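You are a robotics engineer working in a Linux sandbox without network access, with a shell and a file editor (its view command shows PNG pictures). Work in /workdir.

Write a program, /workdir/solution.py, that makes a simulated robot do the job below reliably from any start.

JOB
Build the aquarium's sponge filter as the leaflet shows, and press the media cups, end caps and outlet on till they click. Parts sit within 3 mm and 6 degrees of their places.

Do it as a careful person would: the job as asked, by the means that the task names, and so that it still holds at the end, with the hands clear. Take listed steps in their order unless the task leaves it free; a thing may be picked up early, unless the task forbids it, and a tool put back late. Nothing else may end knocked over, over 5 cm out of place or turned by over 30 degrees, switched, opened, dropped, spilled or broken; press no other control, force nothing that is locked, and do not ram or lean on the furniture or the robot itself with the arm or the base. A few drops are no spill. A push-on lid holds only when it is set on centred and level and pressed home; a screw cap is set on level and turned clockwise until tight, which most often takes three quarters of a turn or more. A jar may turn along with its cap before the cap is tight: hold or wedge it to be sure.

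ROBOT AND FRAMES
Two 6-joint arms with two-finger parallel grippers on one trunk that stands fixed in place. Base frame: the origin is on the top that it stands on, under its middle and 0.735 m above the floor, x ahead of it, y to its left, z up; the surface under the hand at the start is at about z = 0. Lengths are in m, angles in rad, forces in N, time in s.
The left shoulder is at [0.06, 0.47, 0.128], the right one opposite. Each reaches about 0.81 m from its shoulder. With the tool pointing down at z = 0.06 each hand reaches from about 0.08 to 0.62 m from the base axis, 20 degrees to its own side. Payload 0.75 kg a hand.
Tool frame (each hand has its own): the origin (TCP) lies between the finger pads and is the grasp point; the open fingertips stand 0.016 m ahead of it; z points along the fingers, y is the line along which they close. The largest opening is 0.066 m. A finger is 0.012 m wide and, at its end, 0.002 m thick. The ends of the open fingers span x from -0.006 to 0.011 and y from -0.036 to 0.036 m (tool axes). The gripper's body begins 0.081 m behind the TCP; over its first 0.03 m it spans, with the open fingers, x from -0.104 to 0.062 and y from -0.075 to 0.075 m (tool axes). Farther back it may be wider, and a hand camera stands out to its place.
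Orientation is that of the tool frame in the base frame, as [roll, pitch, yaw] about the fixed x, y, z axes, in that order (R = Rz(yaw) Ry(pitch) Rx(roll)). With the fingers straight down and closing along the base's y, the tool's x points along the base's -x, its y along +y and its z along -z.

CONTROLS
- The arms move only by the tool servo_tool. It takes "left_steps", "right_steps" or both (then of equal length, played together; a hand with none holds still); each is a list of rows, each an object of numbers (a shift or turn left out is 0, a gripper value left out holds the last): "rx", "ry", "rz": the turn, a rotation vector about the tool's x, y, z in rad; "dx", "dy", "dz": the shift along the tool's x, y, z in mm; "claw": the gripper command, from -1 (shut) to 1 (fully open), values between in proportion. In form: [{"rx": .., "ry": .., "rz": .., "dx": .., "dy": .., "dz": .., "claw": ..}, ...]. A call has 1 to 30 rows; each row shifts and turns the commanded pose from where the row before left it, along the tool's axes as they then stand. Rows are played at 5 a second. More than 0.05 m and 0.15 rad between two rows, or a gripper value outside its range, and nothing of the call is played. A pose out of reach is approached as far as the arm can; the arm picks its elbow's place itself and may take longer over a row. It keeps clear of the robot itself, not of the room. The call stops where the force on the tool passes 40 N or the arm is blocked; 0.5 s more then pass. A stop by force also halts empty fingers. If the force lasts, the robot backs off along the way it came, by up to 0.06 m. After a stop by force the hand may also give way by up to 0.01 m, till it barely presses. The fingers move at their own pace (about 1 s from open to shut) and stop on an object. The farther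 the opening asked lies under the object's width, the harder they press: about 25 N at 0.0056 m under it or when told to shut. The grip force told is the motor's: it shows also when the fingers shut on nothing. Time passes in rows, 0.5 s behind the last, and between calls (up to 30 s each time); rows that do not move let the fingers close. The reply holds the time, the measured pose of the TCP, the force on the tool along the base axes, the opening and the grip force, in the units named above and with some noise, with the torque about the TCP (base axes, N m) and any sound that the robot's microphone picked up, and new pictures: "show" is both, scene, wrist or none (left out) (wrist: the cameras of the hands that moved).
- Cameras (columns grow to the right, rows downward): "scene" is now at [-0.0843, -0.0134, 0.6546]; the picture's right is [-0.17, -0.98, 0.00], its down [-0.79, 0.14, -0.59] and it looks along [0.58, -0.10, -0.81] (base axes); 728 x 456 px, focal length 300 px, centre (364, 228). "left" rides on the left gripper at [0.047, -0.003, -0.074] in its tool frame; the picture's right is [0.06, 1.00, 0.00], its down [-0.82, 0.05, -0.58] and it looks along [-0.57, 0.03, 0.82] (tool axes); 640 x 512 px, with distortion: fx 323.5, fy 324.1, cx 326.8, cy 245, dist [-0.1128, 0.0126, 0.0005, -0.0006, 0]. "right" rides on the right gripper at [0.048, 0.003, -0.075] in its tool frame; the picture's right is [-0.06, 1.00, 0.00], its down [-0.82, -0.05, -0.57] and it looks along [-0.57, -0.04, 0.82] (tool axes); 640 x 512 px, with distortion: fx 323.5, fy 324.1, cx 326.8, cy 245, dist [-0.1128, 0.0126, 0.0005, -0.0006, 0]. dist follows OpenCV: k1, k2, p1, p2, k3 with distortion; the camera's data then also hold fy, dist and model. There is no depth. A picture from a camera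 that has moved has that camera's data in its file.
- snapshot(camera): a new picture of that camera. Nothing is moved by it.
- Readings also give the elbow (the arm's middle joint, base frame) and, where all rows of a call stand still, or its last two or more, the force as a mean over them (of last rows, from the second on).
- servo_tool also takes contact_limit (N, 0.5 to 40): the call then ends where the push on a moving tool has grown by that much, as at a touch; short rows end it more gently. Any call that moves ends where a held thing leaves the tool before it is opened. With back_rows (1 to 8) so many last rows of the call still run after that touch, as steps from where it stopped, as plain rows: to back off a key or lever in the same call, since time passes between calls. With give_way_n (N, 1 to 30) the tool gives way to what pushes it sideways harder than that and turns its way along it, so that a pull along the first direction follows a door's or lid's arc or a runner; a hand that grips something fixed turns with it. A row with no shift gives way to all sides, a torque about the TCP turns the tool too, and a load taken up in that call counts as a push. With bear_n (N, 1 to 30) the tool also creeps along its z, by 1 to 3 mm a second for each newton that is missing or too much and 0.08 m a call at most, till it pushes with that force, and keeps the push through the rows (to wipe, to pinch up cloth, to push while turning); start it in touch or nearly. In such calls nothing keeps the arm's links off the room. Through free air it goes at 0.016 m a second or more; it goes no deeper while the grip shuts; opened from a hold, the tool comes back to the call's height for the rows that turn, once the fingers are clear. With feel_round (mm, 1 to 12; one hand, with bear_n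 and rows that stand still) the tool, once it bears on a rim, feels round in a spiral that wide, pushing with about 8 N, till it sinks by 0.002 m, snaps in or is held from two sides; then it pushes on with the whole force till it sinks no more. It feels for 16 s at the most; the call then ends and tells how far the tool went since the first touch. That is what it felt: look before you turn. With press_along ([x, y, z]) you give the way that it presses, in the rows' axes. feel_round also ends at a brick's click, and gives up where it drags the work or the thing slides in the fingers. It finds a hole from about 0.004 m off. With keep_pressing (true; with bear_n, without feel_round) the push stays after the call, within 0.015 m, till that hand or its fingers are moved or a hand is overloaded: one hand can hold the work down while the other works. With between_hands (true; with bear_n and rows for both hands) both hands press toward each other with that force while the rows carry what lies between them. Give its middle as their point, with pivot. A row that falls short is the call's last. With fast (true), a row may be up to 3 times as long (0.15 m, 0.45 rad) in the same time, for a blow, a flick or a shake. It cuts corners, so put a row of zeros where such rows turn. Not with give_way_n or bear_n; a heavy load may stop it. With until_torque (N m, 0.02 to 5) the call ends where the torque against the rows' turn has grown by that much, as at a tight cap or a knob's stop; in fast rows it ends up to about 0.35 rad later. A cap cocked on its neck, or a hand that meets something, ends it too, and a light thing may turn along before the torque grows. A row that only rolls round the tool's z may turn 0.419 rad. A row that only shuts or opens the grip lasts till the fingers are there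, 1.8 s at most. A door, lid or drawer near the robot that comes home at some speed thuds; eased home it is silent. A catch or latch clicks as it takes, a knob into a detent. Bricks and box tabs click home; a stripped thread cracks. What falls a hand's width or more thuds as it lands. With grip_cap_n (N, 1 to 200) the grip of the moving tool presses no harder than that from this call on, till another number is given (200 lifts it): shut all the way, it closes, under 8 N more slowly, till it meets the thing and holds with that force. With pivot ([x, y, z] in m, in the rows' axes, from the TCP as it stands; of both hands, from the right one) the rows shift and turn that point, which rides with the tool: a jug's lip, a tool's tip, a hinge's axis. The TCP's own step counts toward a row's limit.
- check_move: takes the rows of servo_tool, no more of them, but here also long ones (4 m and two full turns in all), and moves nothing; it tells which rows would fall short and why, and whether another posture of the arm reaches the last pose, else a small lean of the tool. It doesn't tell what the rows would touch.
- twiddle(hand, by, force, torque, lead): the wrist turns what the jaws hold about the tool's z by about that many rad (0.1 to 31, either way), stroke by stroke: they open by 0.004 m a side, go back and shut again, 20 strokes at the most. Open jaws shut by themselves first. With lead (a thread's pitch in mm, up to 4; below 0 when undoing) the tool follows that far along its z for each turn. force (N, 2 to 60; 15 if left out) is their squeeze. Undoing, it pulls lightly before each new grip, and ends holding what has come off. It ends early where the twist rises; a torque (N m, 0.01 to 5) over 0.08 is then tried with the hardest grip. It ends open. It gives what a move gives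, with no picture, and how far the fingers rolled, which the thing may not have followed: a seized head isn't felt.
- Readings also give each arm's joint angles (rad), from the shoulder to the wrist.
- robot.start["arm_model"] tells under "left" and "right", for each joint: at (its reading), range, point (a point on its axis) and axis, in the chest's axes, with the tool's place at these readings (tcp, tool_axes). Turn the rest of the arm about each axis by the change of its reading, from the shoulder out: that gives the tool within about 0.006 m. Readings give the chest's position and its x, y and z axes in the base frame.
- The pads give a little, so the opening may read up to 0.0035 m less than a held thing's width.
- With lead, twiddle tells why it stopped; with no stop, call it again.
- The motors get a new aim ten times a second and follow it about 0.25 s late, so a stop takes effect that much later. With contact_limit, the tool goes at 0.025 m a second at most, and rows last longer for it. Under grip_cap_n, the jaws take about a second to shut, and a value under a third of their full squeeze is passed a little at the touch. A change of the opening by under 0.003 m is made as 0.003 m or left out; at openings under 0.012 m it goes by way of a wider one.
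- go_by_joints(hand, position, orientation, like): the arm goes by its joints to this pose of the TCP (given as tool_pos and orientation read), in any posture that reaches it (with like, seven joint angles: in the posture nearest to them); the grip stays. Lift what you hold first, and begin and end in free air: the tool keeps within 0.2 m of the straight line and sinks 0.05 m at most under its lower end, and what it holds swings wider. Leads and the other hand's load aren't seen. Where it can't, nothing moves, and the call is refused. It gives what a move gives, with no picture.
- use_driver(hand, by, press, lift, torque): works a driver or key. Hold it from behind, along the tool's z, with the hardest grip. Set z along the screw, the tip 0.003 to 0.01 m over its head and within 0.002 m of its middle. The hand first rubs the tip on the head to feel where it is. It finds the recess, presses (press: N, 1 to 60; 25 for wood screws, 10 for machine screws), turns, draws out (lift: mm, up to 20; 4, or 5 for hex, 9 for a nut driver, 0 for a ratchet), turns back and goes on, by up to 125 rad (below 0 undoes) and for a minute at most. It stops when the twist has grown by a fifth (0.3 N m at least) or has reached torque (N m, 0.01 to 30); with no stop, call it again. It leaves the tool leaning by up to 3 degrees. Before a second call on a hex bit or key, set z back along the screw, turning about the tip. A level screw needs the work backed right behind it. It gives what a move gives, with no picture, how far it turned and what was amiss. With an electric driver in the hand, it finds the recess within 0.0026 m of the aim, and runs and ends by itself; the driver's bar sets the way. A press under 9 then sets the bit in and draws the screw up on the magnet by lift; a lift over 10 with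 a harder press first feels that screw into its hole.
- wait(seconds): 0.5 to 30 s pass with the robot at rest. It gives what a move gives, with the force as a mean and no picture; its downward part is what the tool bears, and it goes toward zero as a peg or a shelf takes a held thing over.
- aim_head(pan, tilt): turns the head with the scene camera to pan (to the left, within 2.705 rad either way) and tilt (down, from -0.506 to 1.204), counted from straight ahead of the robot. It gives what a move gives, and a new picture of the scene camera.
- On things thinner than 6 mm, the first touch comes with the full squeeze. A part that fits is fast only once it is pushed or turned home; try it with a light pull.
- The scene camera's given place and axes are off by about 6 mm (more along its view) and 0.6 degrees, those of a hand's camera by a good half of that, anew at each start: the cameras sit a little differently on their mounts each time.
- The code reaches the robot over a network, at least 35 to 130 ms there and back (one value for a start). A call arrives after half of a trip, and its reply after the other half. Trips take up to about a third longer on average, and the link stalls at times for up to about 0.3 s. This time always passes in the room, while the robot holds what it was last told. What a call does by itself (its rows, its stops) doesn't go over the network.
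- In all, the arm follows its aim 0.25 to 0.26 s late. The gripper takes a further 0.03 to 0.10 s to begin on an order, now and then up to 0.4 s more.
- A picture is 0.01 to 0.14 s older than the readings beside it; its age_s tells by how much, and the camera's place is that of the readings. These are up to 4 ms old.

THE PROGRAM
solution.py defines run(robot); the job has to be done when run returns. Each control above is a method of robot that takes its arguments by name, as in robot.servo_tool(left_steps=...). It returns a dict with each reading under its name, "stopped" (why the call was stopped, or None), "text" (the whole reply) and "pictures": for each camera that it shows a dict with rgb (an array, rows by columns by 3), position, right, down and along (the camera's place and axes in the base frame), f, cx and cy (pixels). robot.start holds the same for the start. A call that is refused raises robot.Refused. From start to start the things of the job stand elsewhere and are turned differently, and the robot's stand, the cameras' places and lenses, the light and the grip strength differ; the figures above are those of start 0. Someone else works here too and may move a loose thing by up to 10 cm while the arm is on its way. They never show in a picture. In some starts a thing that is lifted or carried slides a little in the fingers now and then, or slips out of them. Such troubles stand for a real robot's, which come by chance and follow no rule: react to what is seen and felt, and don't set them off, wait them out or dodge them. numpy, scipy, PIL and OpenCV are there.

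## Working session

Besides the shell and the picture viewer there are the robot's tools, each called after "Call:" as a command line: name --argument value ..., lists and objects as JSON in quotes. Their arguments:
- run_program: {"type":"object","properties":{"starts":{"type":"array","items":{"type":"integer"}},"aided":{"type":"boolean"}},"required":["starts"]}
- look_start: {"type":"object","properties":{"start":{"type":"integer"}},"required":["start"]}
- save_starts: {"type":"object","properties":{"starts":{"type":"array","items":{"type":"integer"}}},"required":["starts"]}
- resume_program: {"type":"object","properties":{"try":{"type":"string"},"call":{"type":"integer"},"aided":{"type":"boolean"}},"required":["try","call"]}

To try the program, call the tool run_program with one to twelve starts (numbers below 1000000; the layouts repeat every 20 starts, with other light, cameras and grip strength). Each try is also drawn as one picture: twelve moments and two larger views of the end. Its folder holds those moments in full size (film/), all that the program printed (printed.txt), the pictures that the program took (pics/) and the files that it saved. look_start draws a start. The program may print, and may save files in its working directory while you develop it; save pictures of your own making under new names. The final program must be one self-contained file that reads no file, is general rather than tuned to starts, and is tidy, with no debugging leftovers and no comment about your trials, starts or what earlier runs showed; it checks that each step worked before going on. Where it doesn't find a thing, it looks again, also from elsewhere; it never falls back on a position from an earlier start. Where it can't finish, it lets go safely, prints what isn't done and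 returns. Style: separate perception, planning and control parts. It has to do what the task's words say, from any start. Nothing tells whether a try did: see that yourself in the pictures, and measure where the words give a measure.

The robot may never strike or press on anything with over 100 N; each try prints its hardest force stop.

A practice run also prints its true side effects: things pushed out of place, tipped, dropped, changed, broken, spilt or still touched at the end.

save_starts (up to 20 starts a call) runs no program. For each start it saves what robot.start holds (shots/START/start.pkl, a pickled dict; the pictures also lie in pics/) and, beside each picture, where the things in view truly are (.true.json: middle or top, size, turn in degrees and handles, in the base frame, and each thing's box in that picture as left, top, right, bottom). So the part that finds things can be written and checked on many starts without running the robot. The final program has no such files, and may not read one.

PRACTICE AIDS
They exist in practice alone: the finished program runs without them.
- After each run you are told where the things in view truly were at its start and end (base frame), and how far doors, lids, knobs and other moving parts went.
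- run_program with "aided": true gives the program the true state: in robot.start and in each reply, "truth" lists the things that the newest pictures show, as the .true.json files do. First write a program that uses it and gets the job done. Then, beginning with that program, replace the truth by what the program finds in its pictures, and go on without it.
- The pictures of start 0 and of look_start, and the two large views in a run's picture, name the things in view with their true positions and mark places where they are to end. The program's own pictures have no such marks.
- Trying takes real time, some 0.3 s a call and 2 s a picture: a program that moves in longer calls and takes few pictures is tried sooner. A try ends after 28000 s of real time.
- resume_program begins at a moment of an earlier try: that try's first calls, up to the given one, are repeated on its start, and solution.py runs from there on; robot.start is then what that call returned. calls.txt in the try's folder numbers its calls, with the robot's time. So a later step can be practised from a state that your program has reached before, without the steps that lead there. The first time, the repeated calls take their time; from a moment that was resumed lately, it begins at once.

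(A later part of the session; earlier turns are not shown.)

```bash
cd /workdir/dev && cat p6_find.py p7_world.py
```

```text
# ======================================================================
# Perception, part 3: finding things whose place is not known.
# ======================================================================

WORK_PLACE = np.array([0.35, 0])

Sighting = namedtuple("Sighting", "kind rest frame quality gain share")


class Finder:
    """Looks in one picture for things that would explain it better than the known ones do."""

    LEAST_SHARE = 0.3
    LEAST_QUALITY = 0.55

    def __init__(self, picture, view, scenery, level):
        """`view` is the camera's pose; `level` gives the height of the ground at points."""
        self.picture, self.view, self.scenery, self.level = picture, view, list(scenery), level
        self.stride = 1 if picture.camera == "scene" else 2
        columns, rows = np.meshgrid(*(np.arange(0, n, self.stride) for n in picture.size))
        self.grid = rows.shape
        self.rays = picture.rays(np.stack([columns, rows], -1).reshape(-1, 2).astype(float))
        _, self.depth, paint = cast(self.scenery, self.rays)
        shades = picture.shades[rows, columns].reshape(-1, 3)
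        ground = paint == PAINTS.index("board")
        if ground.sum() < 2000:
            spots = transform(view, self.rays * np.minimum(self.depth, 9)[:, None])
            ground |= (paint == PAINTS.index("wood")) & (np.abs(spots[:, :2] - WORK_PLACE) < (0.1, 0.25)).all(1)
        if ground.any():
            shades = shades - np.median(shades[ground], 0)
        self.misfits = np.array([self._misfit(shades, look) for look in SHADES])
        self.misfits[:2] = 0.5
        self.misfit = self.misfits[paint, np.arange(len(paint))]
        self.telling = paint > 1

    @staticmethod
    def _misfit(shades, look):
        """From 0 to 1: how unlike a paint each pixel is."""
        tolerance = np.r_[0.5, [0.06 + 0.2 * np.hypot(*look[1:])] * 2].astype(np.float32)
        return 1 - np.exp(-0.25 * (((shades - look) / tolerance) ** 2).sum(1))

    def _cover(self, kind, frame):
        """The pixels that a thing would take, with their depth and paint; and how many it spans."""
        which, depth, paint = cast([(kind.solids, inverse(self.view) @ frame)], self.rays)
        shown = np.flatnonzero((depth < self.depth + 2 * MM) & (which == 0))
        return shown, depth[shown], paint[shown], (which == 0).sum()

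    def gain(self, kind, frame):
        """By how many pixels a thing improves the explanation, and that as a share of its size."""
        shown, _, paint, spanned = self._cover(kind, frame)
        telling = self.telling[shown] & (paint > 1)
        gain = (self.misfit[shown] - self.misfits[paint, shown])[telling].sum()
        return gain, gain / max(telling.sum(), 0.4 * spanned, 1)

    def _rough_gains(self, kind, frames):
        """About the same for many poses, from points on the surface."""
        points, normals, paints = kind.samples
        seen = inverse(self.view) @ frames
        points, normals = transform(seen, points), normals @ np.swapaxes(seen[:, :3, :3], 1, 2)
        distance = np.linalg.norm(points, axis=2)
        area = np.clip(-(points * normals).sum(2), 0, None) / distance ** 3
        pixels = self.picture.project(points)
        column, row = np.moveaxis(np.rint(pixels / self.stride).astype(int), -1, 0)
        at = np.ravel_multi_index((row, column), self.grid, mode="clip")
        counts = self.picture.inside(pixels, 0) & self.telling[at] & (distance < self.depth[at] + 4 * MM)
        return (area * counts * (self.misfit[at] - self.misfits[paints, at])).sum(1)

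    def _guesses(self, kind, rest, region):
        """Promising poses of one kind in one way of resting."""
        middle = transform(rest, kind.centre)[2]
        gains = (self.misfit - self.misfits[kind.paint]) * self.telling
        rays = self.rays[gains > 0.45] @ self.view[:3, :3].T
        rays, eye = rays[rays[:, 2] < -0.2], self.view[:3, 3]
        spots = eye + rays * (BOARD_TOP + middle - eye[2]) / rays[:, 2:]
        spots = eye + rays * (self.level(kind, spots) + middle - eye[2])[:, None] / rays[:, 2:]
        pitch = max(7 * MM, kind.reach / 8)
        cells, sizes = np.unique(np.rint(spots[region(spots), :2] / pitch), axis=0, return_counts=True)
        spots = cells[np.argsort(-sizes)[:400]] * pitch
        yaws = np.arange(0, 360, 20) * DEG if kind.keyed or rest[2, 2] ** 2 < 0.9 else [0.0]
        trials = np.array([(*spot, yaw) for spot in spots for yaw in yaws]).reshape(-1, 3)
        if not len(trials):
            return []

        def frames(trials):
            lifts = np.c_[trials[:, :2], self.level(kind, trials)]
            return shifted(about(Z, trials[:, 2]) @ rest, lifts)

        def gains_of(trials):
            return np.concatenate([self._rough_gains(kind, frames(trials[first:first + 1000]))
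                                   for first in range(0, len(trials), 1000)])

        random, gains, guesses = np.random.default_rng(0), gains_of(trials), []
        while gains.max() > 0 and len(guesses) < 2 * kind.count + 3:
            best = trials[gains.argmax()]
            turned = np.cos(trials[:, 2] - best[2]) < 0.5
            gains[(np.linalg.norm(trials[:, :2] - best[:2], axis=1) < kind.reach) & ~turned] = 0
            for scale in (0.6, 0.3, 0.15):
                near = best + np.vstack([np.zeros(3), random.normal(size=(50, 3))]) * scale * (pitch, pitch, 0.35)
                best = near[gains_of(near).argmax()]
            guesses.append(frames(best[None])[0])
        return guesses

    def _sighting(self, kind, rest):
        """A guess, sharpened on the picture's edges and judged."""
        if self.gain(kind, rest)[1] < 0.6 * self.LEAST_SHARE:
            return None
        back = inverse(self.view)
        doubt = both(back[:3, :3]) @ resting_doubt(kind, rest, 1, not upright(rest)) @ both(back[:3, :3]).T
        match = Match(self.picture, kind.solids, back @ rest, doubt, self.scenery)
        frame = self.view @ match.frame
        return Sighting(kind, rest, frame, match.quality, *self.gain(kind, frame))

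    def find(self, wanted, region):
        """Up to so many things of each kind.  Large things go first, lest small ones are seen in them."""
        wanted = Counter(wanted)
        for kinds in ((BOARD,), (FOOT,), (SPONGE, CUP, BLOCK), (TUBE, STRAINER, OUTLET), (CAP,)):
            sightings = [self._sighting(kind, frame) for kind in kinds if wanted[kind] > 0
                         for rest in kind.rests for frame in self._guesses(kind, rest, region)]
            while sightings := [s for s in sightings if s and wanted[s.kind] > 0
                                and s.share > self.LEAST_SHARE and s.quality > self.LEAST_QUALITY]:
                best = max(sightings, key=self._merit)
                yield best
                wanted[best.kind] -= 1
                self._accept(best)
                sightings = [Sighting(*s[:4], *self.gain(s.kind, s.frame)) for s in sightings]

    @staticmethod
    def _merit(sighting):
        """Where a round thing shows too small to tell how it rests, it is taken to stand upright."""
        usual = upright(sighting.frame) and not sighting.kind.keyed
        return (sighting.gain + 6 * np.sqrt(sighting.gain) * usual) * (1 + sighting.quality)

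    def _accept(self, sighting):
        shown, self.depth[shown], paint, _ = self._cover(sighting.kind, sighting.frame)
        self.misfit[shown], self.telling[shown] = self.misfits[paint, shown], sighting.kind is BOARD
        self.scenery.append((sighting.kind.solids, inverse(self.view) @ sighting.frame))


def resting_doubt(kind, frame, scale, leaning):
    """Covariance of a guess at a thing's pose, which either rests flat on the ground or may lean."""
    reach, yaw = scale * max(3.0, kind.reach / MM / 30), scale * min(7, 200 * MM / kind.reach)
    height, tilt = (2.0, 5) if leaning else (0.2, 0.15) if upright(frame) else (0.6, 2)
    carry = lever(-frame[:3, :3] @ kind.centre)
    return carry @ spread(np.array([reach, reach, height]), np.array([tilt, tilt, yaw])) @ carry.T


# ======================================================================
# Perception, part 4: what is known about the robot and the things round it.
# ======================================================================

def tool_reading(reply, side):
    rotation = Rotation.from_euler("xyz", reply[side + "_orientation"]).as_matrix()
    return pose(reply[side + "_tool_pos"], rotation)


def camera_doubt(frame, shift, angle):
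    """Covariance of a camera's mounting, which is least sure along its view."""
    axes = both(frame[:3, :3])
    return axes @ spread(np.array([1, 1, 2.2]) * shift, angle) @ axes.T


def jaws(width):
    """The two fingers at an opening, as (shape, pose in the tool's frame)."""
    return [(shape, pose(side * width / 2 * Y)) for side, shape in FINGERS.items()]


class Limb:
    """What is believed about one arm, its hand and its camera."""

    PLAY = spread(0.6, 0.15)

    def __init__(self, belief, start, side):
        self.side, self.width = side, start[side + "_width"]
        self.chain = Chain(start["arm_model"][side], start["chest position"])
        self.linkage = Linkage(belief, self.chain)
        self.tool = Frame(belief, self.linkage, np.eye(4), self.PLAY)
        self.reading = tool_reading(start, side)
        self.mount = inverse(self.reading) @ Picture(side, start["pictures"][side]).reported
        self.camera = Frame(belief, self.tool, self.mount, camera_doubt(self.mount, 2.2, 0.25))
        self.linkage.set(self.chain.solve(self.reading))

    def follow(self, reading):
        """Takes a new reading of the tool's pose."""
        move = twist_between(self.reading, reading)
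        way = np.linalg.norm(move[:3]) + 0.15 * np.linalg.norm(move[3:])
        self.reading = reading
        self.linkage.set(self.chain.solve(reading))
        self.tool.fade(np.exp(-way / 0.15), self.PLAY)
        slot = self.linkage.slot
        self.linkage.belief.covariance[slot, slot] += Linkage.PRIOR * way * 0.001

    def pieces(self, tool=None):
        """The arm as it stands, or with its tool at another pose, as (shape, pose)."""
        tool = self.tool.pose if tool is None else tool
        upper, fore, _ = self.linkage.frames(self.linkage.solve(tool))
        hand = [(PALM, np.eye(4))] + jaws(self.width)
        return [(UPPER_ARM, upper), (FOREARM, fore)] + [(shape, tool @ at) for shape, at in hand]


class World:
    """The robot and the things round it, kept up to date from readings and pictures.

    A body's parent tells its state: the base frame if it is loose, a tool if it is
    held, the foot if it has been put on.
    """

    GOOD_MATCH = 0.5
    MOST_SURPRISE = 6.0
    PLAIN_VIEW = 20

    def __init__(self, start):
        self.belief, self.bodies = Belief(), []
        self.limbs = {side: Limb(self.belief, start, side) for side in ("left", "right")}
        self.head, self.head_reported = Frame(self.belief, self.belief, np.eye(4), np.eye(6)), np.eye(4)

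    def of_kind(self, kind):
        return [body for body in self.bodies if body.kind is kind]

    def loose(self, *kinds):
        return [body for body in self.bodies if body.kind in kinds and body.parent is self.belief]

    def missing(self):
        return Counter({kind: kind.count - len(self.of_kind(kind)) for kind in KINDS})

    def things(self, but=(), limbs=True):
        """Everything that is known, as (shape, pose)."""
        arms = [piece for limb in self.limbs.values() if limbs and limb not in but for piece in limb.pieces()]
        room = [(TABLE, np.eye(4))] + [(LEAFLET_ROOM, board.pose) for board in self.of_kind(BOARD)]
        return [(body.kind, body.pose) for body in self.bodies if body not in but] + arms + room

    def over(self, kind, spots, margin=0.0):
        """Which of the spots lie above a box-shaped thing of this kind."""
        result = np.zeros(len(spots), bool)
        for body in self.of_kind(kind):
            local = (spots[:, :2] - body.pose[:2, 3]) @ body.pose[:2, :2]
            result |= (np.abs(local) < kind.points[:, :2].max(0) + margin).all(1)
        return result

    def level(self, kind, spots):
        """The height of what a thing would rest on at each spot."""
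        if kind is BOARD:
            return np.zeros(len(spots))
        raised = FOOT_TOP * self.over(FOOT, spots, -5 * MM) if kind in PARTS else 0.0
        return BOARD_TOP * self.over(BOARD, spots, 3 * MM) + raised

    def camera_of(self, picture):
        """The frame of the camera that took a picture, brought up to date."""
        if picture.camera in self.limbs:
            limb = self.limbs[picture.camera]
            limb.follow(picture.reported @ inverse(limb.mount))
            return limb.camera
        if not np.allclose(picture.reported, self.head_reported, atol=2e-3):
            self.head_reported = picture.reported
            self.head.place(self.belief, picture.reported, camera_doubt(picture.reported, 5, 0.6))
        return self.head

    def scenery(self, camera, but=()):
        """Everything that is known, as (solids, pose in the camera's frame)."""
        view = inverse(camera.pose)
        return [(shape.solids, view @ frame) for shape, frame in self.things(but)]

    def match(self, picture, camera, frame, solids, others):
        """Looks for solids that ride on a frame; a good match goes into the belief."""
        expected = frame.seen_from(camera)[0]
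        match = Match(picture, solids, expected, frame.doubt_from(camera), others)
        match.good = match.quality > self.GOOD_MATCH and match.surprise < self.MOST_SURPRISE
        if match.good:
            rows, measured = match.evidence()
            lean = np.outer(measured[:3, 3], measured[:3, 3])
            unmodelled = spread(0.1, 0.1) + block_diag(0.003 ** 2 * lean, np.zeros((3, 3)))
            frame.measure(camera, measured, rows, np.eye(len(rows)) + rows @ unmodelled @ rows.T)
        return match

    def calibrate(self, picture):
        """Finds how a hand's camera sits on its mount, from the open fingers in its picture."""
        camera, limb = self.camera_of(picture), self.limbs[picture.camera]
        blades, roots = ([solid.moved(at) for shape, at in jaws(limb.width) for solid in shape.solids[part]]
                         for part in (slice(0, 1), slice(1, None)))
        return self.match(picture, camera, limb.tool, blades, [(roots, limb.tool.seen_from(camera)[0])])

    def observe(self, picture, bodies):
        """Matches each of the bodies that is in view, the plainest first."""
        camera, matches = self.camera_of(picture), {}
        for body in sorted(bodies, key=lambda body: -self.plainness(picture, camera, body)):
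            if self.plainness(picture, camera, body) > 0:
                matches[body] = self.match(picture, camera, body, body.kind.solids, self.scenery(camera, [body]))
        return matches

    @staticmethod
    def plainness(picture, camera, body):
        """How large a body shows, against how far off it may be in the picture."""
        points = transform(body.seen_from(camera)[0], body.kind.points[::3])
        pixels = picture.project(points)
        pixels = pixels[picture.inside(pixels) & (points[:, 2] > 0.02)]
        if len(pixels) < 4:
            return 0.0
        doubt = np.sqrt(np.trace(body.doubt_from(camera)[:3, :3])) / np.linalg.norm(points, axis=1).mean()
        return np.sqrt(np.ptp(pixels, axis=0).prod()) / (2 + doubt * picture.focal[0])

    def review(self, picture, afresh=(), margin=0.0):
        """Matches everything in view, and looks anew for what is missing or not where it was.

        The bodies in `afresh` are looked for anew in any case.  The search goes as far as
        `margin` beyond the board.  Returns the bodies that were seen.
        """
        matches = self.observe(picture, self.bodies)
        doubted = [body for body in self.loose(FOOT, *PARTS) if body in matches
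                   and matches[body].count >= self.PLAIN_VIEW and (body in afresh or not matches[body].good)]
        seen = {body for body, match in matches.items() if match.good}
        wanted = self.missing() + Counter(body.kind for body in doubted)
        if not wanted:
            return seen
        camera = self.camera_of(picture)
        view = camera.pose
        finder = Finder(picture, view, self.scenery(camera, doubted), self.level)
        gone = [body for body in doubted if body not in seen and finder.gain(body.kind, body.pose)[1] < 0.1]

        def region(spots):
            if self.of_kind(BOARD):
                return self.over(BOARD, spots, margin + 10 * MM)
            return (np.abs(spots[:, :2] - WORK_PLACE) < (0.25, 0.4)).all(1)

        for sighting in finder.find(wanted, region):
            former = [body for body in doubted if body.kind is sighting.kind]
            body = min(former, key=lambda body: np.linalg.norm((body.pose - sighting.frame)[:3, 3]), default=None)
            doubted = [other for other in doubted if other is not body]
            seen.add(self._take_in(picture, camera, sighting, inverse(view) @ sighting.frame, body))
        self.bodies = [body for body in self.bodies if not (body in gone and body in doubted and body.kind in PARTS)]
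        return seen

    def _take_in(self, picture, camera, sighting, seen, body):
        """Puts a body, a new one if none is given, where it was sighted."""
        kind, rest, frame = sighting[:3]
        if kind in (FOOT, BOARD) and frame[0, 0] < 0:
            rest, frame, seen = (each @ about(Z, np.pi) for each in (rest, frame, seen))
        if body is None:
            body = Body(kind, self.belief, self.belief, frame, np.eye(6))
            self.bodies.append(body)
        leaning = (abs(tilt_of(frame) - tilt_of(rest)) > 6 * DEG or 0.2 < abs(rest[2, 2]) < 0.9
                   or transform(frame, kind.centre)[2] > transform(rest, kind.centre)[2] + 4 * MM)
        rest = frame if leaning else rest
        body.place(self.belief, rest, resting_doubt(kind, rest, 10, leaning))
        along_view = block_diag(0.02 ** 2 * np.outer(seen[:3, 3], seen[:3, 3]), np.zeros((3, 3)))
        body.measure(camera, seen, np.eye(6), spread(1.5 + 10 * kind.reach, 3) + along_view)
        self.observe(picture, [body])
        return body
```

```bash
cd /workdir/dev && cat p8_plan.py
```

```text
# ======================================================================
# Planning: how to hold a part, with which arm, from where to watch, and the way there.
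# ======================================================================

class Stuck(Exception):
    """The work cannot go on in the way that was tried."""


JAW_PLAY = 6.5 * MM
STAND_OFF = 55 * MM
HOVER = 22 * MM
PITCHES = np.arange(-170, 181, 10) * DEG
SIGHT_LINE = np.array([-np.sin(14 * DEG), 0, np.cos(14 * DEG)])

Hold = namedtuple("Hold", "tools width cost")
Carry = namedtuple("Carry", "cost limb width take put")
NO_CARRY = Carry(np.inf, None, None, None, None)


def opening_for(width):
    return min(width + 2 * JAW_PLAY, WIDEST)


def backed_off(tool, distance):
    """The tool drawn up and back from where it holds a part."""
    return shifted(tool, distance * unit(Z - tool[..., :3, 2]))


@cache
def holds_of(kind):
    """The ways to hold a part.  Each lists tool poses, in the part's frame, that are all alike."""
    holds = []
    for grip, pitch, shallow in product(kind.grips, PITCHES, (False, True)):
        pad = PAD + shallow * 3 * MM * Z
        tools = grip.frames @ about(Y, np.pi - pitch) @ pose(-pad)
        holds += [Hold(alike, grip.width, grip.cost + 1.5 * shallow)
                  for alike in (tools[:, None] if kind.keyed else [tools])]
    return holds


def hold_on(body, width):
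    """The hold that a hand has on a part."""
    tool = inverse(body.local)
    if body.kind.keyed:
        return Hold(tool[None], width, 0)
    return Hold(ALL_ROUND @ about(Z, np.arctan2(tool[0, 1], tool[1, 1])) @ tool, width, 0)


def squared(kind, frame):
    """The pose of a round part that lies, rolled so that its y is level."""
    if kind.keyed or abs(frame[2, 2]) > 0.95:
        return frame
    return frame @ about(Z, np.arctan2(frame[2, 1], frame[2, 0]))


def clearance(limb, angles, width, obstacles, load=()):
    """For each obstacle and posture, the gap as a share of what is wanted.

    More room is wanted round the hand's body and the arm than round the fingertips.
    """
    upper, fore, tool = limb.linkage.frames(angles)
    hand = np.vstack([transform(at, shape.points) for shape, at in [(PALM, np.eye(4))] + jaws(width)])
    clouds = [(transform(tool, hand), np.clip(6 * MM - 0.12 * hand[:, 2], 0, 22 * MM)),
              (transform(fore, FOREARM.points), 22 * MM), (transform(upper, UPPER_ARM.points), 22 * MM)]
    clouds += [(transform(tool @ at, shape.points), 4 * MM) for shape, at in load]
    shares = np.full((len(obstacles), len(angles)), 9.0)
    for points, wanted in clouds:
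        low, high = points.min(1) - FAR, points.max(1) + FAR
        for index, (shape, frame) in enumerate(obstacles):
            corners = transform(frame, shape.points)
            near = ((low < corners.max(0)) & (high > corners.min(0))).all(1)
            if near.any():
                local = transform(inverse(frame), points[near])
                gaps = np.min([solid.gap(local) for solid in shape.solids], 0)
                share = np.where(gaps < FAR, gaps / wanted, 9).min(1)
                shares[index, near] = np.minimum(shares[index, near], share)
    return shares


def awkwardness(limb, tools):
    """What tool poses cost whatever stands round them: joints near their ends, twist and slant."""
    angles = limb.linkage.solve(tools)
    room, slant = limb.chain.room(angles), np.arccos(np.clip(-tools[..., 2, 2], -1, 1))
    cost = (2 * np.clip(1 - room / (20 * DEG), 0, 1) ** 2 + 0.3 * angles[..., 3] ** 2
            + ((slant - 25 * DEG) / (35 * DEG)) ** 2)
    return np.where((room > 0) & (slant < 82 * DEG) & (np.abs(tools[..., 2, 1]) < 0.35), cost, np.inf)


def crowding(limb, tools, width, obstacles):
    """What tool poses cost for being close to obstacles."""
    angles = limb.linkage.solve(tools)
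    shares = clearance(limb, angles, width, obstacles)
    cost = np.where(shares > 0.45, np.clip(1.6 - shares, 0, None) ** 2, np.inf).sum(0)
    return np.where(limb.chain.room(angles) > 0, cost, np.inf)


class Site:
    """A part at some pose among obstacles, with the height by which it has to come and go."""

    def __init__(self, kind, frame, obstacles, rise=HOVER):
        self.kind, self.frame, self.rise = kind, squared(kind, frame), rise
        self.obstacles = obstacles
        self.least, self.best = cache(self._least), cache(self._best)

    def _least(self, limb):
        """For each hold, a cost that it cannot fall below."""
        return awkwardness(limb, self.frame @ np.array([hold.tools for hold in holds_of(self.kind)])).min(1)

    def _best(self, limb, index):
        return self.judge(limb, holds_of(self.kind)[index])

    def judge(self, limb, hold):
        """The least cost of a hold, with the way in and out, and the tool's pose for it."""
        tools = self.frame @ hold.tools
        costs, obstacles = awkwardness(limb, tools), self.obstacles + [(self.kind, self.frame)]
        for stage in (tools, backed_off(tools, STAND_OFF / 2), backed_off(tools, STAND_OFF),
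                      shifted(tools, self.rise * Z)):
            possible = np.isfinite(costs)
            if possible.any():
                costs[possible] += crowding(limb, stage[possible], opening_for(hold.width), obstacles)
        return costs.min(), tools[costs.argmin()]


def plan_carry(limbs, take, put, limit=np.inf):
    """The best way to bring a part from one site to another, if one costs less than the limit."""
    holds, best = holds_of(take.kind), NO_CARRY
    options = [(hold.cost + take.least(limb)[index] + put.least(limb)[index], index, limb)
               for limb in limbs for index, hold in enumerate(holds)]
    for least, index, limb in sorted(options, key=lambda option: option[0]):
        if least >= limit:
            break
        taking, start = take.best(limb, index)
        if least - take.least(limb)[index] + taking < limit:
            putting, end = put.best(limb, index)
            if holds[index].cost + taking + putting < limit:
                limit = holds[index].cost + taking + putting
                best = Carry(limit, limb, holds[index].width, start, end)
    return best


def viewpoint(limb, target, slant, obstacles, screens):
    """A tool pose from which the hand's camera sees round a point, about so far from straight down."""
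    heading, pitch, distance = (a.ravel() for a in np.meshgrid(
        np.arange(0, 360, 15) * DEG, np.arange(-30, 61, 15) * DEG, (0.16, 0.2, 0.25)))
    back = shifted(np.tile(np.eye(4), (len(pitch), 1, 1)), -limb.mount[:3, 3] - distance[:, None] * SIGHT_LINE)
    tools = shifted(about(Z, heading) @ about(Y, np.pi - pitch) @ back, target)
    seen_slant = np.arccos(-tools[:, 2, :3] @ SIGHT_LINE)
    costs = 0.5 * awkwardness(limb, tools) + ((seen_slant - slant) / (25 * DEG)) ** 2 + 15 * distance
    marks = target + np.random.default_rng(0).uniform(-15 * MM, 15 * MM, (40, 3))
    best = np.inf, None
    for index in np.argsort(costs):
        if costs[index] >= best[0]:
            break
        eye = transform(tools[index], limb.mount[:3, 3])
        depth = cast([(shape.solids, shifted(frame, -eye)) for shape, frame in screens], unit(marks - eye))[1]
        cost = costs[index] + 8 * np.mean(depth < distance[index] - 35 * MM)
        if cost < best[0]:
            cost += crowding(limb, tools[index, None], limb.width, obstacles)[0]
            best = min(best, (cost, tools[index]), key=lambda option: option[0])
    return best[1]


def route(limb, goal, obstacles, load=()):
    """Postures that lead to the goal posture, rising as far as needed to clear everything."""
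    linkage, chain = limb.linkage, limb.chain
    ends = np.array([linkage.angles, goal])
    tools, best = linkage.frames(ends)[2], (0.0, None)
    for height in np.r_[0, np.arange(0.12, 0.42, 0.04)]:
        rises = np.clip(height - tools[:, 2, 3], 0, None)
        vias = np.clip(linkage.solve(shifted(tools, rises[:, None] * Z)), chain.LOW, chain.HIGH)
        corners = np.array([ends[0], *vias[rises > 0], ends[1]])
        path, way = resample(chain, corners, 12 * MM)
        shares = clearance(limb, path, limb.width, obstacles, load).min(0)
        needed = np.minimum(np.minimum(0.9 * shares[0] + way / 0.03, 0.9 * shares[-1] + (way[-1] - way) / 0.03), 4)
        merit = (shares - needed).min()
        if merit >= 0:
            return corners
        if shares.min() > best[0]:
            best = shares.min(), corners
    if best[0] < 0.4:
        raise Stuck("no free way for the %s arm" % limb.side)
    return best[1]


def resample(chain, corners, step, ease=False):
    """Postures along straight joint moves between corners, about a step of the hand apart."""
    fine = np.vstack([np.linspace(a, b, 30) for a, b in zip(corners, corners[1:])])
    probes = transform(chain.tool(fine), 0.25 * np.array([0 * X, -Z, 0.7 * X, 0.7 * Y]))
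    way = np.r_[0, np.cumsum(np.linalg.norm(np.diff(probes, axis=0), axis=2).max(1))]
    marks = np.linspace(0, 1, int(way[-1] / step * (1.3 if ease else 1)) + 2)
    marks = way[-1] * (marks - ease * 0.1 * np.sin(2 * np.pi * marks))
    return np.array([np.interp(marks, way, column) for column in fine.T]).T, marks


class Fitting:
    """A held part and its place, which rides on another body."""

    def __init__(self, limb, body, base, seat):
        self.limb, self.body, self.base, self.seat = limb, body, base, seat
        self.planned = limb.tool.pose

    def plan(self, width, obstacles, rise):
        """Chooses the tool's pose for the way in which the part now sits in the hand."""
        site = Site(self.body.kind, self.base.pose @ self.seat, obstacles, rise)
        cost, tool = site.judge(self.limb, hold_on(self.body, width))
        if cost < np.inf:
            self.planned = tool
        return cost

    def tool(self, height):
        """The tool's pose that holds the part square to its place and so far above it."""
        seat = self.base.pose @ self.seat
        if not self.body.kind.keyed:
            part = (self.planned @ self.body.local)[:3, :3]
            seat = pose(seat[:3, 3], turn_between(part[:, 2], seat[:3, 2]) @ part)
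        return shifted(seat, height * Z) @ inverse(self.body.local)

    def height(self):
        return self.body.pose[2, 3] - (self.base.pose @ self.seat)[2, 3]

    def tip(self):
        """The middle of the part's underside, in the tool's frame."""
        return self.body.local[:3, 3]


def misfit_of(body, foot, step):
    """How far a part is from its place: sideways, in height, and in angle."""
    offset = inverse(foot.pose @ step.seat) @ body.pose
    angle = np.linalg.norm(turn_vector(offset[:3, :3])) if body.kind.keyed else tilt_of(offset)
    return np.hypot(*offset[:2, 3]), offset[2, 3], angle


Move = namedtuple("Move", "step body carry spot")


class Strategy:
    """Chooses the next move.  A part that could not go straight to its place is first set down anew."""

    AWKWARD = 4.5

    def __init__(self, world):
        self.world, self.limbs = world, list(world.limbs.values())

    def forecast(self, steps):
        """For each step the best move, and what will stand round it by then."""
        world, used, fitted = self.world, [], []
        foot = world.of_kind(FOOT)[0].pose
        for step in steps:
            best, put = Move(step, None, NO_CARRY, None), None
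            for body in world.loose(step.kind):
                if body not in used:
                    obstacles = world.things(used + [body], limbs=False) + fitted
                    site = Site(step.kind, foot @ step.seat, obstacles, step.depth + HOVER)
                    carry = plan_carry(self.limbs, Site(step.kind, body.pose, obstacles), site, best.carry.cost)
                    if best.body is None or carry.cost < best.carry.cost:
                        best, put = Move(step, body, carry, None), site
            yield best, put
            used.append(best.body)
            fitted.append((step.kind, foot @ step.seat))

    def next_move(self, steps, may_relay):
        first = None
        for move, put in self.forecast(steps):
            first = first or move
            if move.body and move.carry.cost > self.AWKWARD and may_relay(move.body):
                relay = self.relay(move, put)
                if relay.spot is not None:
                    return relay
        return first

    def relay(self, move, put):
        """A move that sets the part down where it is easier to take when its turn comes."""
        kind, limit, best = move.body.kind, move.carry.cost - 1, move
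        obstacles = self.world.things([move.body], limbs=False)
        take = Site(kind, move.body.pose, obstacles)
        for frame in self.resting_places(move.body):
            onward = plan_carry(self.limbs, Site(kind, frame, put.obstacles), put, limit)
            if onward.limb:
                there = plan_carry(self.limbs, take, Site(kind, frame, obstacles), 3 * (limit - onward.cost))
                if there.limb:
                    limit, best = onward.cost + there.cost / 3, Move(move.step, move.body, there, frame)
        return best

    def aside(self, move):
        """A move that gets rid of the held part, leaving it upright if it can."""
        body, options = move.body, []
        obstacles = self.world.things([body], limbs=False)
        for frame in self.resting_places(body):
            cost, tool = Site(body.kind, frame, obstacles).judge(move.carry.limb, hold_on(body, move.carry.width))
            options.append((cost + 3 * (not upright(frame)), tool, frame))
        cost, tool, frame = min(options, key=lambda option: option[0])
        if cost == np.inf:
            raise Stuck("there is no place to set the %s down" % body.kind.name)
        return move._replace(carry=move.carry._replace(put=tool), spot=frame)

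    def resting_places(self, body):
        kind = body.kind
        return [pose(spot) @ about(Z, yaw) @ rest
                for spot, rest in product(self.free_spots(body), kind.rests[:kind.steady])
                for yaw in (np.arange(0, 360, 30) * DEG if kind.keyed or not upright(rest) else [0])]

    def free_spots(self, body):
        """The roomiest place on the board to either side of the foot, the nearer one first."""
        board = self.world.of_kind(BOARD)[0].pose
        grid = np.array([(x, y, 0) for x in np.arange(-0.11, 0.06, 0.015) for y in np.arange(-0.34, 0.35, 0.02)])
        spots = transform(board, grid)
        others = np.vstack([transform(other.pose, other.kind.points) for other in self.world.bodies
                            if other is not body and other.kind is not BOARD])
        room = np.linalg.norm(spots[:, None, :2] - others[:, :2], axis=2).min(1)
        merit = np.minimum(room, 0.11) - 0.2 * np.hypot(spots[:, 0] - 0.32, np.abs(spots[:, 1]) - 0.2)
        chosen = [spots[np.where(side * grid[:, 1] > 0, merit, -1).argmax()] for side in (-1, 1)]
        return sorted(chosen, key=lambda spot: np.linalg.norm(spot - body.pose[:3, 3]))
```

```bash
cd /workdir/dev && cat p9_control.py pa_job.py harness.py
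```

```text
# ======================================================================
# Control, part 1: moving a soft arm exactly.
# ======================================================================

def claw_for(width):
    return float(np.clip(2 * width / WIDEST - 1, -1, 1))


class Arm:
    """Drives one arm.  Its joints trail their aims by friction and load; both are made up for."""

    FRICTION = np.array([0.2, 0.72, 0.55, 0.22, 0.3, 0.25]) * DEG
    DROOP = np.array([0, -1.55, -0.55, 0, -0.1, 0]) * DEG
    STIFFNESS = np.array([43, 265, 227, 10, 37, 10])
    MOST_ROWS = 30

    def __init__(self, robot, limb):
        self.robot, self.limb, self.chain = robot, limb, limb.chain
        self.aim, self.clicks = self._aims(limb.linkage.read, 0), 0

    def _aims(self, postures, leads):
        return postures + leads + self.DROOP * self.chain.weight(postures)

    def _lead(self):
        """By how much the joints' aims are ahead of them."""
        return self.aim - self._aims(self.limb.linkage.read, 0)

    def _send(self, rows, **options):
        """Plays rows and takes in the readings.  Returns why they were stopped, if they were."""
        side = self.limb.side
        reply = self.robot.servo_tool(**{side + "_steps": rows}, **options)
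        self.limb.follow(tool_reading(reply, side))
        self.limb.width = reply[side + "_width"]
        self.clicks += any(sound in str(reply.get("heard")) for sound in ("snap", "click"))
        return reply["stopped"]

    def _play(self, postures, leads, free, width=None):
        """Aims at each of the postures (as read) in turn, each with its lead on the joints."""
        aims, rows = np.vstack([self.aim, self._aims(postures, leads)]), []
        tools = self.chain.tool(aims)
        for before, after in zip(tools, tools[1:]):
            step = twist_between(np.eye(4), inverse(before) @ after)
            count = int(max(np.linalg.norm(step[:3]) / 0.045, np.linalg.norm(step[3:]) / 0.14)) + 1
            values = step / count / np.r_[[MM] * 3, [1] * 3]
            rows += [dict(zip(("dx", "dy", "dz", "rx", "ry", "rz"), map(float, values))) for _ in range(count)]
        if width is not None:
            rows[0]["claw"] = claw_for(width)
        for first in range(0, len(rows), self.MOST_ROWS):
            stopped = self._send(rows[first:first + self.MOST_ROWS])
            if stopped:
                read = self.limb.linkage.read
                self.aim = read if "now the measured" in stopped else self._aims(read, 0)
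                raise Stuck("the %s arm %s" % (self.limb.side, stopped))
        self.aim = aims[-1]
        if free:
            self.aim = self._aims(self.limb.linkage.read, np.clip(self._lead(), -self.FRICTION, self.FRICTION))

    def _postures(self, tools):
        return self.limb.linkage.solve(tools @ inverse(self.limb.tool.local))

    def _against_friction(self, trend):
        return self.FRICTION * np.tanh(trend / (0.12 * DEG))

    def follow(self, corners, step, free=True, width=None):
        """Goes through true postures at a step of the hand per row."""
        path = self.limb.linkage.as_read(resample(self.chain, corners, step, ease=True)[0])
        index = np.r_[:len(path), len(path) - 1]
        trend = path[np.minimum(index + 2, len(path) - 1)] - path[np.maximum(index - 2, 0)]
        self._play(path[index], self._against_friction(trend), free, width)

    def glide(self, tool, step=10 * MM, **options):
        """Goes to a true pose of the tool along a straight line."""
        start = self.limb.tool.pose
        twist = twist_between(start, tool)
        shares = np.linspace(0, 1, int(np.linalg.norm(twist[:3]) / (10 * MM)) + 2)
        self.follow(self._postures(np.array([nudged(start, share * twist) for share in shares])), step, **options)

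    def settle(self, tool, point, within, tries=5, **options):
        """Corrects the tool's pose till a point that rides on it is close enough, sideways above all."""
        for _ in range(tries):
            miss = transform(tool, point) - transform(self.limb.tool.pose, point)
            if np.hypot(*miss[:2]) < within and abs(miss[2]) < 2.5 * within:
                return
            self.glide(tool, 5 * MM, **options)

    def lean(self, tool, point, force):
        """Keeps the tool at a true pose, and bears straight down on a point that rides on it."""
        angles = self._postures(tool)
        slopes = lever(tool[:3, :3] @ point) @ self.chain.jacobian(angles)
        down = np.r_[-Z, 0, 0, 0]
        lead = force * slopes.T @ down / self.STIFFNESS
        if force > 0:
            lead += self._against_friction(np.linalg.solve(slopes, 3 * MM * down))
        posture = self.limb.linkage.as_read(angles)
        former = self.aim - self._aims(posture, 0)
        self._play(np.array([posture] * 5), np.array([(former + lead) / 2] + [lead] * 4), free=False)

    def relax(self):
        """Stops pressing on whatever the hand or its load touches."""
        self.lean(self.limb.tool.pose, PAD, 0)

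    def set_jaws(self, width, **options):
        self._send([{"claw": claw_for(width)}], **options)


# ======================================================================
# Control, part 2: the job, step by step.
# ======================================================================

class Job:
    """Fetches one part after another, puts it on, and sees that it sits."""

    MOST_MOVES = 40
    PUSHES = (4, 9, 14, 18, 22)

    def __init__(self, robot):
        self.robot, self.world = robot, World(robot.start)
        self.arms = {limb: Arm(robot, limb) for limb in self.world.limbs.values()}
        self.strategy = Strategy(self.world)
        self.fitted, self.relays, self.move, self.dropped = {}, Counter(), None, False

    @property
    def foot(self):
        return self.world.of_kind(FOOT)[0]

    def open_steps(self):
        return [step for step in STEPS if step not in self.fitted]

    def other(self, limb):
        return next(each for each in self.arms if each is not limb)

    # ---- looking

    def picture(self, camera):
        return Picture(camera, self.robot.snapshot(camera=camera)["pictures"][camera])

    def go_watch(self, limb, target, slant, keep_off=()):
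        """Brings a hand's camera to where it sees a point.  Tells whether there is such a place."""
        things = self.world.things([limb])
        tool = viewpoint(limb, target, slant, things + list(keep_off), things)
        if tool is not None:
            self.travel(limb, tool)
        return tool is not None

    def survey(self):
        world = self.world
        pictures = {camera: Picture(camera, data) for camera, data in self.robot.start["pictures"].items()}
        for side in world.limbs:
            world.calibrate(pictures[side])
        world.review(pictures["scene"])
        for side in world.limbs:
            world.observe(pictures[side], world.bodies)
        self.overlook()
        for limb in self.arms:
            for across in (0.12, 0.3):
                target = np.array([0.4, np.sign(limb.chain.shoulder[1]) * across, 0.07])
                if self.go_watch(limb, target, 25 * DEG):
                    unsure = [body for body in world.loose(*PARTS) if not upright(body.pose) or body.kind.keyed]
                    world.review(self.picture(limb.side), unsure)
            self.park(limb)

    def overlook(self):
        """Clears the view and looks over the whole board."""
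        for limb in self.arms:
            self.park(limb)
        for body in self.world.loose(*PARTS):
            body.loosen(spread(np.array([0.5, 0.5, 0]), np.array([0, 0, 1])))
        self.world.review(self.picture("scene"))

    def examine(self, limb, body):
        """Has a close look at a loose part, and at what stands round it."""
        if self.go_watch(limb, transform(body.pose, body.kind.centre), 30 * DEG):
            self.world.review(self.picture(limb.side), [body])

    def sight(self, limbs, body):
        """Measures a held part, and the work beneath it, with some hands' cameras."""
        work = [each for each in self.world.bodies if self.foot in (each, each.parent)]
        seen = False
        for limb in limbs:
            matches = self.world.observe(self.picture(limb.side), set(work + [body]))
            seen |= body in matches and matches[body].good
        return seen

    # ---- moving

    def travel(self, limb, tool, width=None):
        held = [body for body in self.world.bodies if body.parent is limb.tool]
        load = [(body.kind, body.local) for body in held]
        corners = route(limb, limb.linkage.solve(tool), self.world.things([limb] + held), load)
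        self.arms[limb].follow(corners, 30 * MM, width=width)

    def park(self, limb):
        side = np.sign(limb.chain.shoulder[1])
        tool = pose([0.24, side * 0.36, 0.24]) @ about(Z, -side * 40 * DEG) @ about(Y, 170 * DEG)
        if np.abs(tool - limb.tool.pose).max() > 0.05:
            self.travel(limb, tool, WIDEST)

    # ---- handling

    def take(self, move):
        """Grips a loose part and lifts it."""
        body, carry = move.body, move.carry
        limb, arm, grasp = carry.limb, self.arms[carry.limb], inverse(body.pose) @ carry.take
        self.travel(limb, backed_off(carry.take, STAND_OFF), opening_for(carry.width))
        for distance, within in ((STAND_OFF, 2.5 * MM), (0.35 * STAND_OFF, 1.5 * MM), (0, 1 * MM)):
            seen = self.world.review(self.picture(limb.side))
            shift = twist_between(carry.take, body.pose @ grasp)
            if body not in seen or np.linalg.norm(shift[:3]) > 8 * MM or np.linalg.norm(shift[3:]) > 12 * DEG:
                raise Stuck("the %s is not where it was" % body.kind.name)
            arm.settle(backed_off(body.pose @ grasp, distance), PAD, within)
        arm.set_jaws(0)
        if abs(limb.width - carry.width) > 5 * MM:
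            raise Stuck("the %s was missed" % body.kind.name)
        body.attach(limb.tool)
        arm.glide(shifted(limb.tool.pose, 30 * MM * Z))
        self.allow_slip(body, 1.5, 3)
        if not self.sight([limb], body):
            raise Stuck("the %s is not seen in the hand" % body.kind.name)

    @staticmethod
    def allow_slip(body, shift, angle):
        body.loosen(spread(shift, angle), transform(inverse(body.local), PAD))

    def bring(self, move, base, seat, depth):
        """Carries the held part over its place."""
        limb = move.carry.limb
        fitting = Fitting(limb, move.body, base, seat)
        obstacles = self.world.things([move.body], limbs=False)
        fitting.planned = move.carry.put
        fitting.plan(move.carry.width, obstacles, depth + HOVER)
        self.travel(limb, fitting.tool(depth + HOVER))
        return fitting

    def set_down(self, move):
        """Sets the held part down on a free spot of the board."""
        board = self.world.of_kind(BOARD)[0]
        fitting = self.bring(move, board, inverse(board.pose) @ move.spot, 0)
        arm = self.arms[fitting.limb]
        self.allow_slip(move.body, 1.5, 3)
        self.world.observe(self.picture(fitting.limb.side), self.world.bodies)
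        arm.settle(fitting.tool(6 * MM), fitting.tip(), 2 * MM)
        arm.glide(fitting.tool(-2 * MM), 2.5 * MM, free=False)
        self.let_go(move, self.world.belief)

    def let_go(self, move, parent):
        limb = move.carry.limb
        arm = self.arms[limb]
        arm.relax()
        move.body.attach(parent)
        arm.set_jaws(opening_for(move.carry.width))
        move.body.loosen(spread(1.5, 2))
        arm.glide(backed_off(limb.tool.pose, STAND_OFF))

    def put_on(self, move):
        """Puts the held part on its place and presses it home."""
        step, body, limb = move.step, move.body, move.carry.limb
        arm, helper = self.arms[limb], self.other(limb)
        fitting = self.bring(move, self.foot, step.seat, step.depth)
        sweep = limb.pieces(fitting.tool(0)) + limb.pieces(backed_off(fitting.tool(0), STAND_OFF))
        mouth = transform(self.foot.pose @ step.seat, step.depth * Z)
        watchers = [limb] + [helper] * self.go_watch(helper, mouth, 60 * DEG, sweep)
        for _ in range(4):
            self.line_up(fitting, step, watchers)
            if self.enter(fitting, step):
                break
            arm.glide(fitting.tool(step.depth + 10 * MM))
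            self.loosen_work()
        else:
            raise Stuck("the %s does not go on" % body.kind.name)
        clicked = self.press(fitting, step)
        self.let_go(move, self.foot)
        self.loosen_work()
        body.place(self.foot, step.seat, spread(np.array([0.4, 0.4, 4]), 1.5))
        self.sight(watchers, body)
        self.fitted[step] = body

    def loosen_work(self):
        self.foot.loosen(spread(np.array([1, 1, 0]), np.array([0, 0, 0.7])))
        for body in self.fitted.values():
            body.loosen(spread(0.2, 0.4))

    def line_up(self, fitting, step, watchers):
        arm = self.arms[fitting.limb]
        for slip, height, within in ((1.5, 10 * MM, 1.5 * MM), (0.5, 4 * MM, 0.5 * MM)):
            self.allow_slip(fitting.body, slip, 2 * slip)
            if not self.sight(watchers, fitting.body):
                raise Stuck("the %s is not seen in the hand" % step.kind.name)
            arm.settle(fitting.tool(step.depth + height), fitting.tip(), within)

    def enter(self, fitting, step):
        """Lowers the part past the mouth of its place.  Tells whether it went in."""
        arm = self.arms[fitting.limb]
        arm.glide(fitting.tool(step.depth - 7 * MM), 2.5 * MM, free=False)
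        if fitting.height() > step.depth - 3 * MM:
            arm.lean(fitting.tool(fitting.height()), fitting.tip(), 4)
        return fitting.height() < step.depth - 3 * MM

    def press(self, fitting, step):
        arm = self.arms[fitting.limb]
        clicks = arm.clicks
        if step.depth > 20 * MM:
            arm.glide(fitting.tool(3 * MM), 5 * MM, free=False)
        for force in self.PUSHES:
            arm.lean(fitting.tool(max(fitting.height(), 0)), fitting.tip(), force)
            if arm.clicks > clicks or not step.clicks and force > 10:
                break
        return arm.clicks > clicks

    def advance(self):
        """Makes the next move."""
        self.overlook()
        if self.world.missing()[self.open_steps()[0].kind] or self.dropped:
            self.search()
        examined = []
        while True:
            move = self.strategy.next_move(self.open_steps(), lambda body: self.relays[body] < 3)
            if move.carry.limb is None:
                raise Stuck("there is no way to take a %s" % move.step.kind.name)
            if move.body in examined:
                break
            examined.append(move.body)
            self.park(self.other(move.carry.limb))
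            self.examine(move.carry.limb, move.body)
        self.park(self.other(move.carry.limb))
        self.move = move
        self.take(move)
        if move.spot is None:
            self.put_on(move)
        else:
            self.relays[move.body] += 1
            self.set_down(move)
        self.move = None

    def search(self):
        """Looks closely over the board, and beyond it, till nothing is missing."""
        self.dropped = False
        for x, y in product((0.38, 0.25, 0.5), (0.08, -0.08, 0.3, -0.3)):
            if not +self.world.missing():
                return
            limb = self.world.limbs["left" if y > 0 else "right"]
            self.park(self.other(limb))
            if self.go_watch(limb, np.array([x, y, 0.07]), 25 * DEG):
                self.world.review(self.picture(limb.side), margin=0.15)

    def recover(self):
        """After a mishap: frees the hand and takes it out of the way."""
        move, self.move = self.move, None
        if move is None:
            return
        body, limb = move.body, move.carry.limb
        arm = self.arms[limb]
        if body.parent is limb.tool and limb.width > move.carry.width - 5 * MM:
            arm.glide(shifted(limb.tool.pose, (move.step.depth + HOVER) * Z))
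            self.set_down(self.strategy.aside(move))
            return
        if body.parent is limb.tool:
            self.world.bodies.remove(body)
            self.dropped = True
        arm.set_jaws(opening_for(move.carry.width))
        arm.glide(backed_off(limb.tool.pose, STAND_OFF))

    def run(self):
        self.survey()
        for _ in range(self.MOST_MOVES):
            if not self.open_steps():
                break
            try:
                self.advance()
            except Stuck as trouble:
                print(trouble)
                self.recover()
        self.overlook()


def run(robot):
    Job(robot).run()


# ---------------- development harness (not part of the final program) ----------------
import pickle, time, json, os, sys, traceback
np.set_printoptions(precision=2, suppress=True, linewidth=200)
LOG = []; STATE = dict(n=0, t=0, truth=None)
def say(*a):
    with open('say.txt', 'a') as f: print('[%d]' % STATE['n'], *a, file=f)
def mmdeg(t): return np.r_[t[:3] / MM, t[3:] / DEG]
class Proxy:
    def __init__(s, robot, start=None): s._r = robot; s.start = start or robot.start; s.Refused = robot.Refused
    def __getattr__(s, name):
        f = getattr(s._r, name)
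        def call(*a, **k):
            o = f(*a, **k); STATE['n'] += 1; STATE['last'] = o; STATE['t'] = o.get('time_s', STATE['t'])
            if 'truth' in o and o['truth']: STATE['truth'] = o['truth']
            LOG.append((name, k, {**o, 'pictures': {c: {x: v for x, v in p.items() if x != 'rgb'} for c, p in (o.get('pictures') or {}).items()}}))
            extra = [l for l in o['text'].split('\n') if not l.startswith(('time_s', 'left', 'right', 'chest', 'head', 'stops so', 'stopped'))] if name != 'snapshot' else []
            if o.get('stopped') or extra: say('   <<', name, o.get('stopped'), extra)
            return o
        return call
def overlay(world, picture, name):
    cam = world.camera_of(picture); sc = 1.5
    im = cv2.resize((255 * (picture.rgb / 255) ** 0.7).astype(np.uint8)[..., ::-1], None, fx=sc, fy=sc, interpolation=cv2.INTER_CUBIC)
    for b in world.bodies:
        if world.plainness(picture, cam, b) > 0:
            for p in Outline(picture, b.kind.solids, b.seen_from(cam)[0], world.scenery(cam, [b]), spacing=5).pixels:
                cv2.circle(im, tuple(np.round(((p + .5) * sc - .5) * 16).astype(int)), 12, (0, 0, 255), -1, cv2.LINE_AA, 4)
    if picture.camera != 'scene': im = cv2.rotate(im, cv2.ROTATE_180)
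    cv2.putText(im, name, (5, 22), 0, 0.7, (0, 255, 255), 2)
    cv2.imwrite('ov_%s.jpg' % name, im, [cv2.IMWRITE_JPEG_QUALITY, 85])
_observe = World.observe
def observe(self, picture, bodies):
    m = _observe(self, picture, bodies)
    if len(bodies) > 1: say('  see', picture.camera, ' '.join('%s%s:%.2f/%d/%.1f' % ('' if x.good else '!', b.kind.name.split()[-1][:4], x.quality, x.count, x.surprise) for b, x in m.items() if x.count and (len(bodies) < 13 and b.parent is not self.belief or not x.good or x.surprise > 4)))
    if not os.environ.get('NOOV'): overlay(self, picture, '%03d%s' % (STATE['n'], picture.camera[0]))
    return m
World.observe = observe
TRUE_KINDS = {'strainer': STRAINER, 'filter sponge': SPONGE, 'lift tube': TUBE, 'media cup': CUP, 'end cap': CAP, 'outlet': OUTLET, 'weighted filter foot': FOOT, 'work board': BOARD}
def true_line(kinds=None):
    return '; '.join('%s %s t%s' % (t['name'].split()[-1], np.round(np.array(t['centre']) * 1000).astype(int).tolist(), t['tilt']) for t in STATE['truth'] or [] if kinds is None or TRUE_KINDS.get(t['name']) in kinds)
class _P(pickle.Pickler):
    def persistent_id(s, o):
        if isinstance(o, Proxy): return 'robot'
        if isinstance(o, Step): return 'STEPS[%d]' % STEPS.index(o)
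        if isinstance(o, (Shape, type)) and not getattr(o, 'own', False):
            for k, v in globals().items():
                if v is o: return k
def checkpoint(obj, name):
    obj.__dict__.pop('survey', None)
    with open('ck_%s_%d.pkl' % (name, STATE['n']), 'wb') as f: _P(f).dump((obj, STATE['n']))
def restore(path, robot):
    class U(pickle.Unpickler):
        def persistent_load(s, k): return robot if k == 'robot' else eval(k)
    obj, STATE['n'] = U(open(path, 'rb')).load()
    return obj

def nm(b): return b.kind.name.split()[-1][:4]
def wrap(cls, name, before=None, after=None):
    f = getattr(cls, name)
    def g(self, *a, **k):
        if before: before(self, *a, **k)
        r = f(self, *a, **k)
        if after: after(self, r, *a, **k)
        return r
    setattr(cls, name, g)
def rel(body, base, seat):
    T = inverse(base.pose @ seat) @ body.pose
    return np.r_[T[:3, 3] / MM, T[:2, 2] / DEG, np.arctan2(T[1, 0], T[0, 0]) / DEG if body.kind.keyed else 0].round(1)
def armlog(tag):
    def f(arm, r, *a, **k):
        o = STATE['last']; h = arm.limb.side; ft = STATE.get('fit')
        if ft and ft.limb is arm.limb and ft.body.parent is arm.limb.tool and ft.height() < 0.1:
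            say('    ', tag, a[2] if tag == 'lean' else '', rel(ft.body, ft.base, ft.seat), 'F', o[h + '_ft_force'], 'w', o[h + '_width'])
    return f
def install():
    wrap(World, '_take_in', after=lambda w, b, p, c, s, *a: say('   found', nm(b), (transform(b.pose, b.kind.centre) / MM).round(), 't%d' % (tilt_of(b.pose) / DEG), '%.2f/%.2f' % (s.share, s.quality)))
    wrap(Arm, 'glide', after=armlog('glide')); wrap(Arm, 'lean', after=armlog('lean'))
    wrap(Arm, 'set_jaws', after=lambda a, r, w, **k: say('   jaws', round(w / MM), '->', a.limb.width, STATE['last'][a.limb.side + '_grip_force']))
    wrap(Job, 'take', before=lambda j, m: say('TAKE', nm(m.body), m.carry.limb.side, 'cost %.1f slants %d %d w %d' % (m.carry.cost, 180 - tilt_of(m.carry.take) / DEG, 180 - tilt_of(m.carry.put) / DEG, m.carry.width / MM), 'relay' if m.spot is not None else '', true_line([m.body.kind])),
         after=lambda j, r, m: say('  in hand', mmdeg(twist_between(inverse(m.carry.take) @ STATE.get('p0', m.body.pose), m.body.local)).round(1), true_line([m.body.kind])))
    wrap(Job, 'take', before=lambda j, m: STATE.update(p0=m.body.pose, fit=None))
    wrap(Job, 'recover', before=lambda j: say('RECOVER', sys.exc_info()[1], true_line([j.move.body.kind]) if j.move else ''))
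    wrap(Job, 'bring', after=lambda j, r, *a: STATE.update(fit=r))
    def sighted(j, r, limbs, body):
        ft = STATE.get('fit')
        if ft and ft.body is body and (ft.height() < .1): say('   sight', r, rel(body, ft.base, ft.seat), 'sd', mmdeg(np.sqrt(np.diag(body.doubt_from(ft.base)))).round(2), true_line([body.kind, FOOT]))
    wrap(Job, 'sight', after=sighted)
    wrap(Job, 'advance', before=lambda j: (checkpoint(j, 'adv'), say('ADVANCE', len(j.fitted), 't', STATE.get('t'), 'cpu %.0f' % time.process_time())))
def run(robot):
    install(); proxy = Proxy(robot); STATE['last'] = robot.start
    try:
        if RESUME: j = restore(RESUME, proxy); j.survey = lambda: None
        else: j = Job(proxy)
        try: j.run()
        finally: j.__dict__.pop('survey', None)
    except Exception: say(traceback.format_exc()); print(traceback.format_exc()[-300:])
    finally: pickle.dump(LOG, open('log.pkl', 'wb'))
RESUME = None
```

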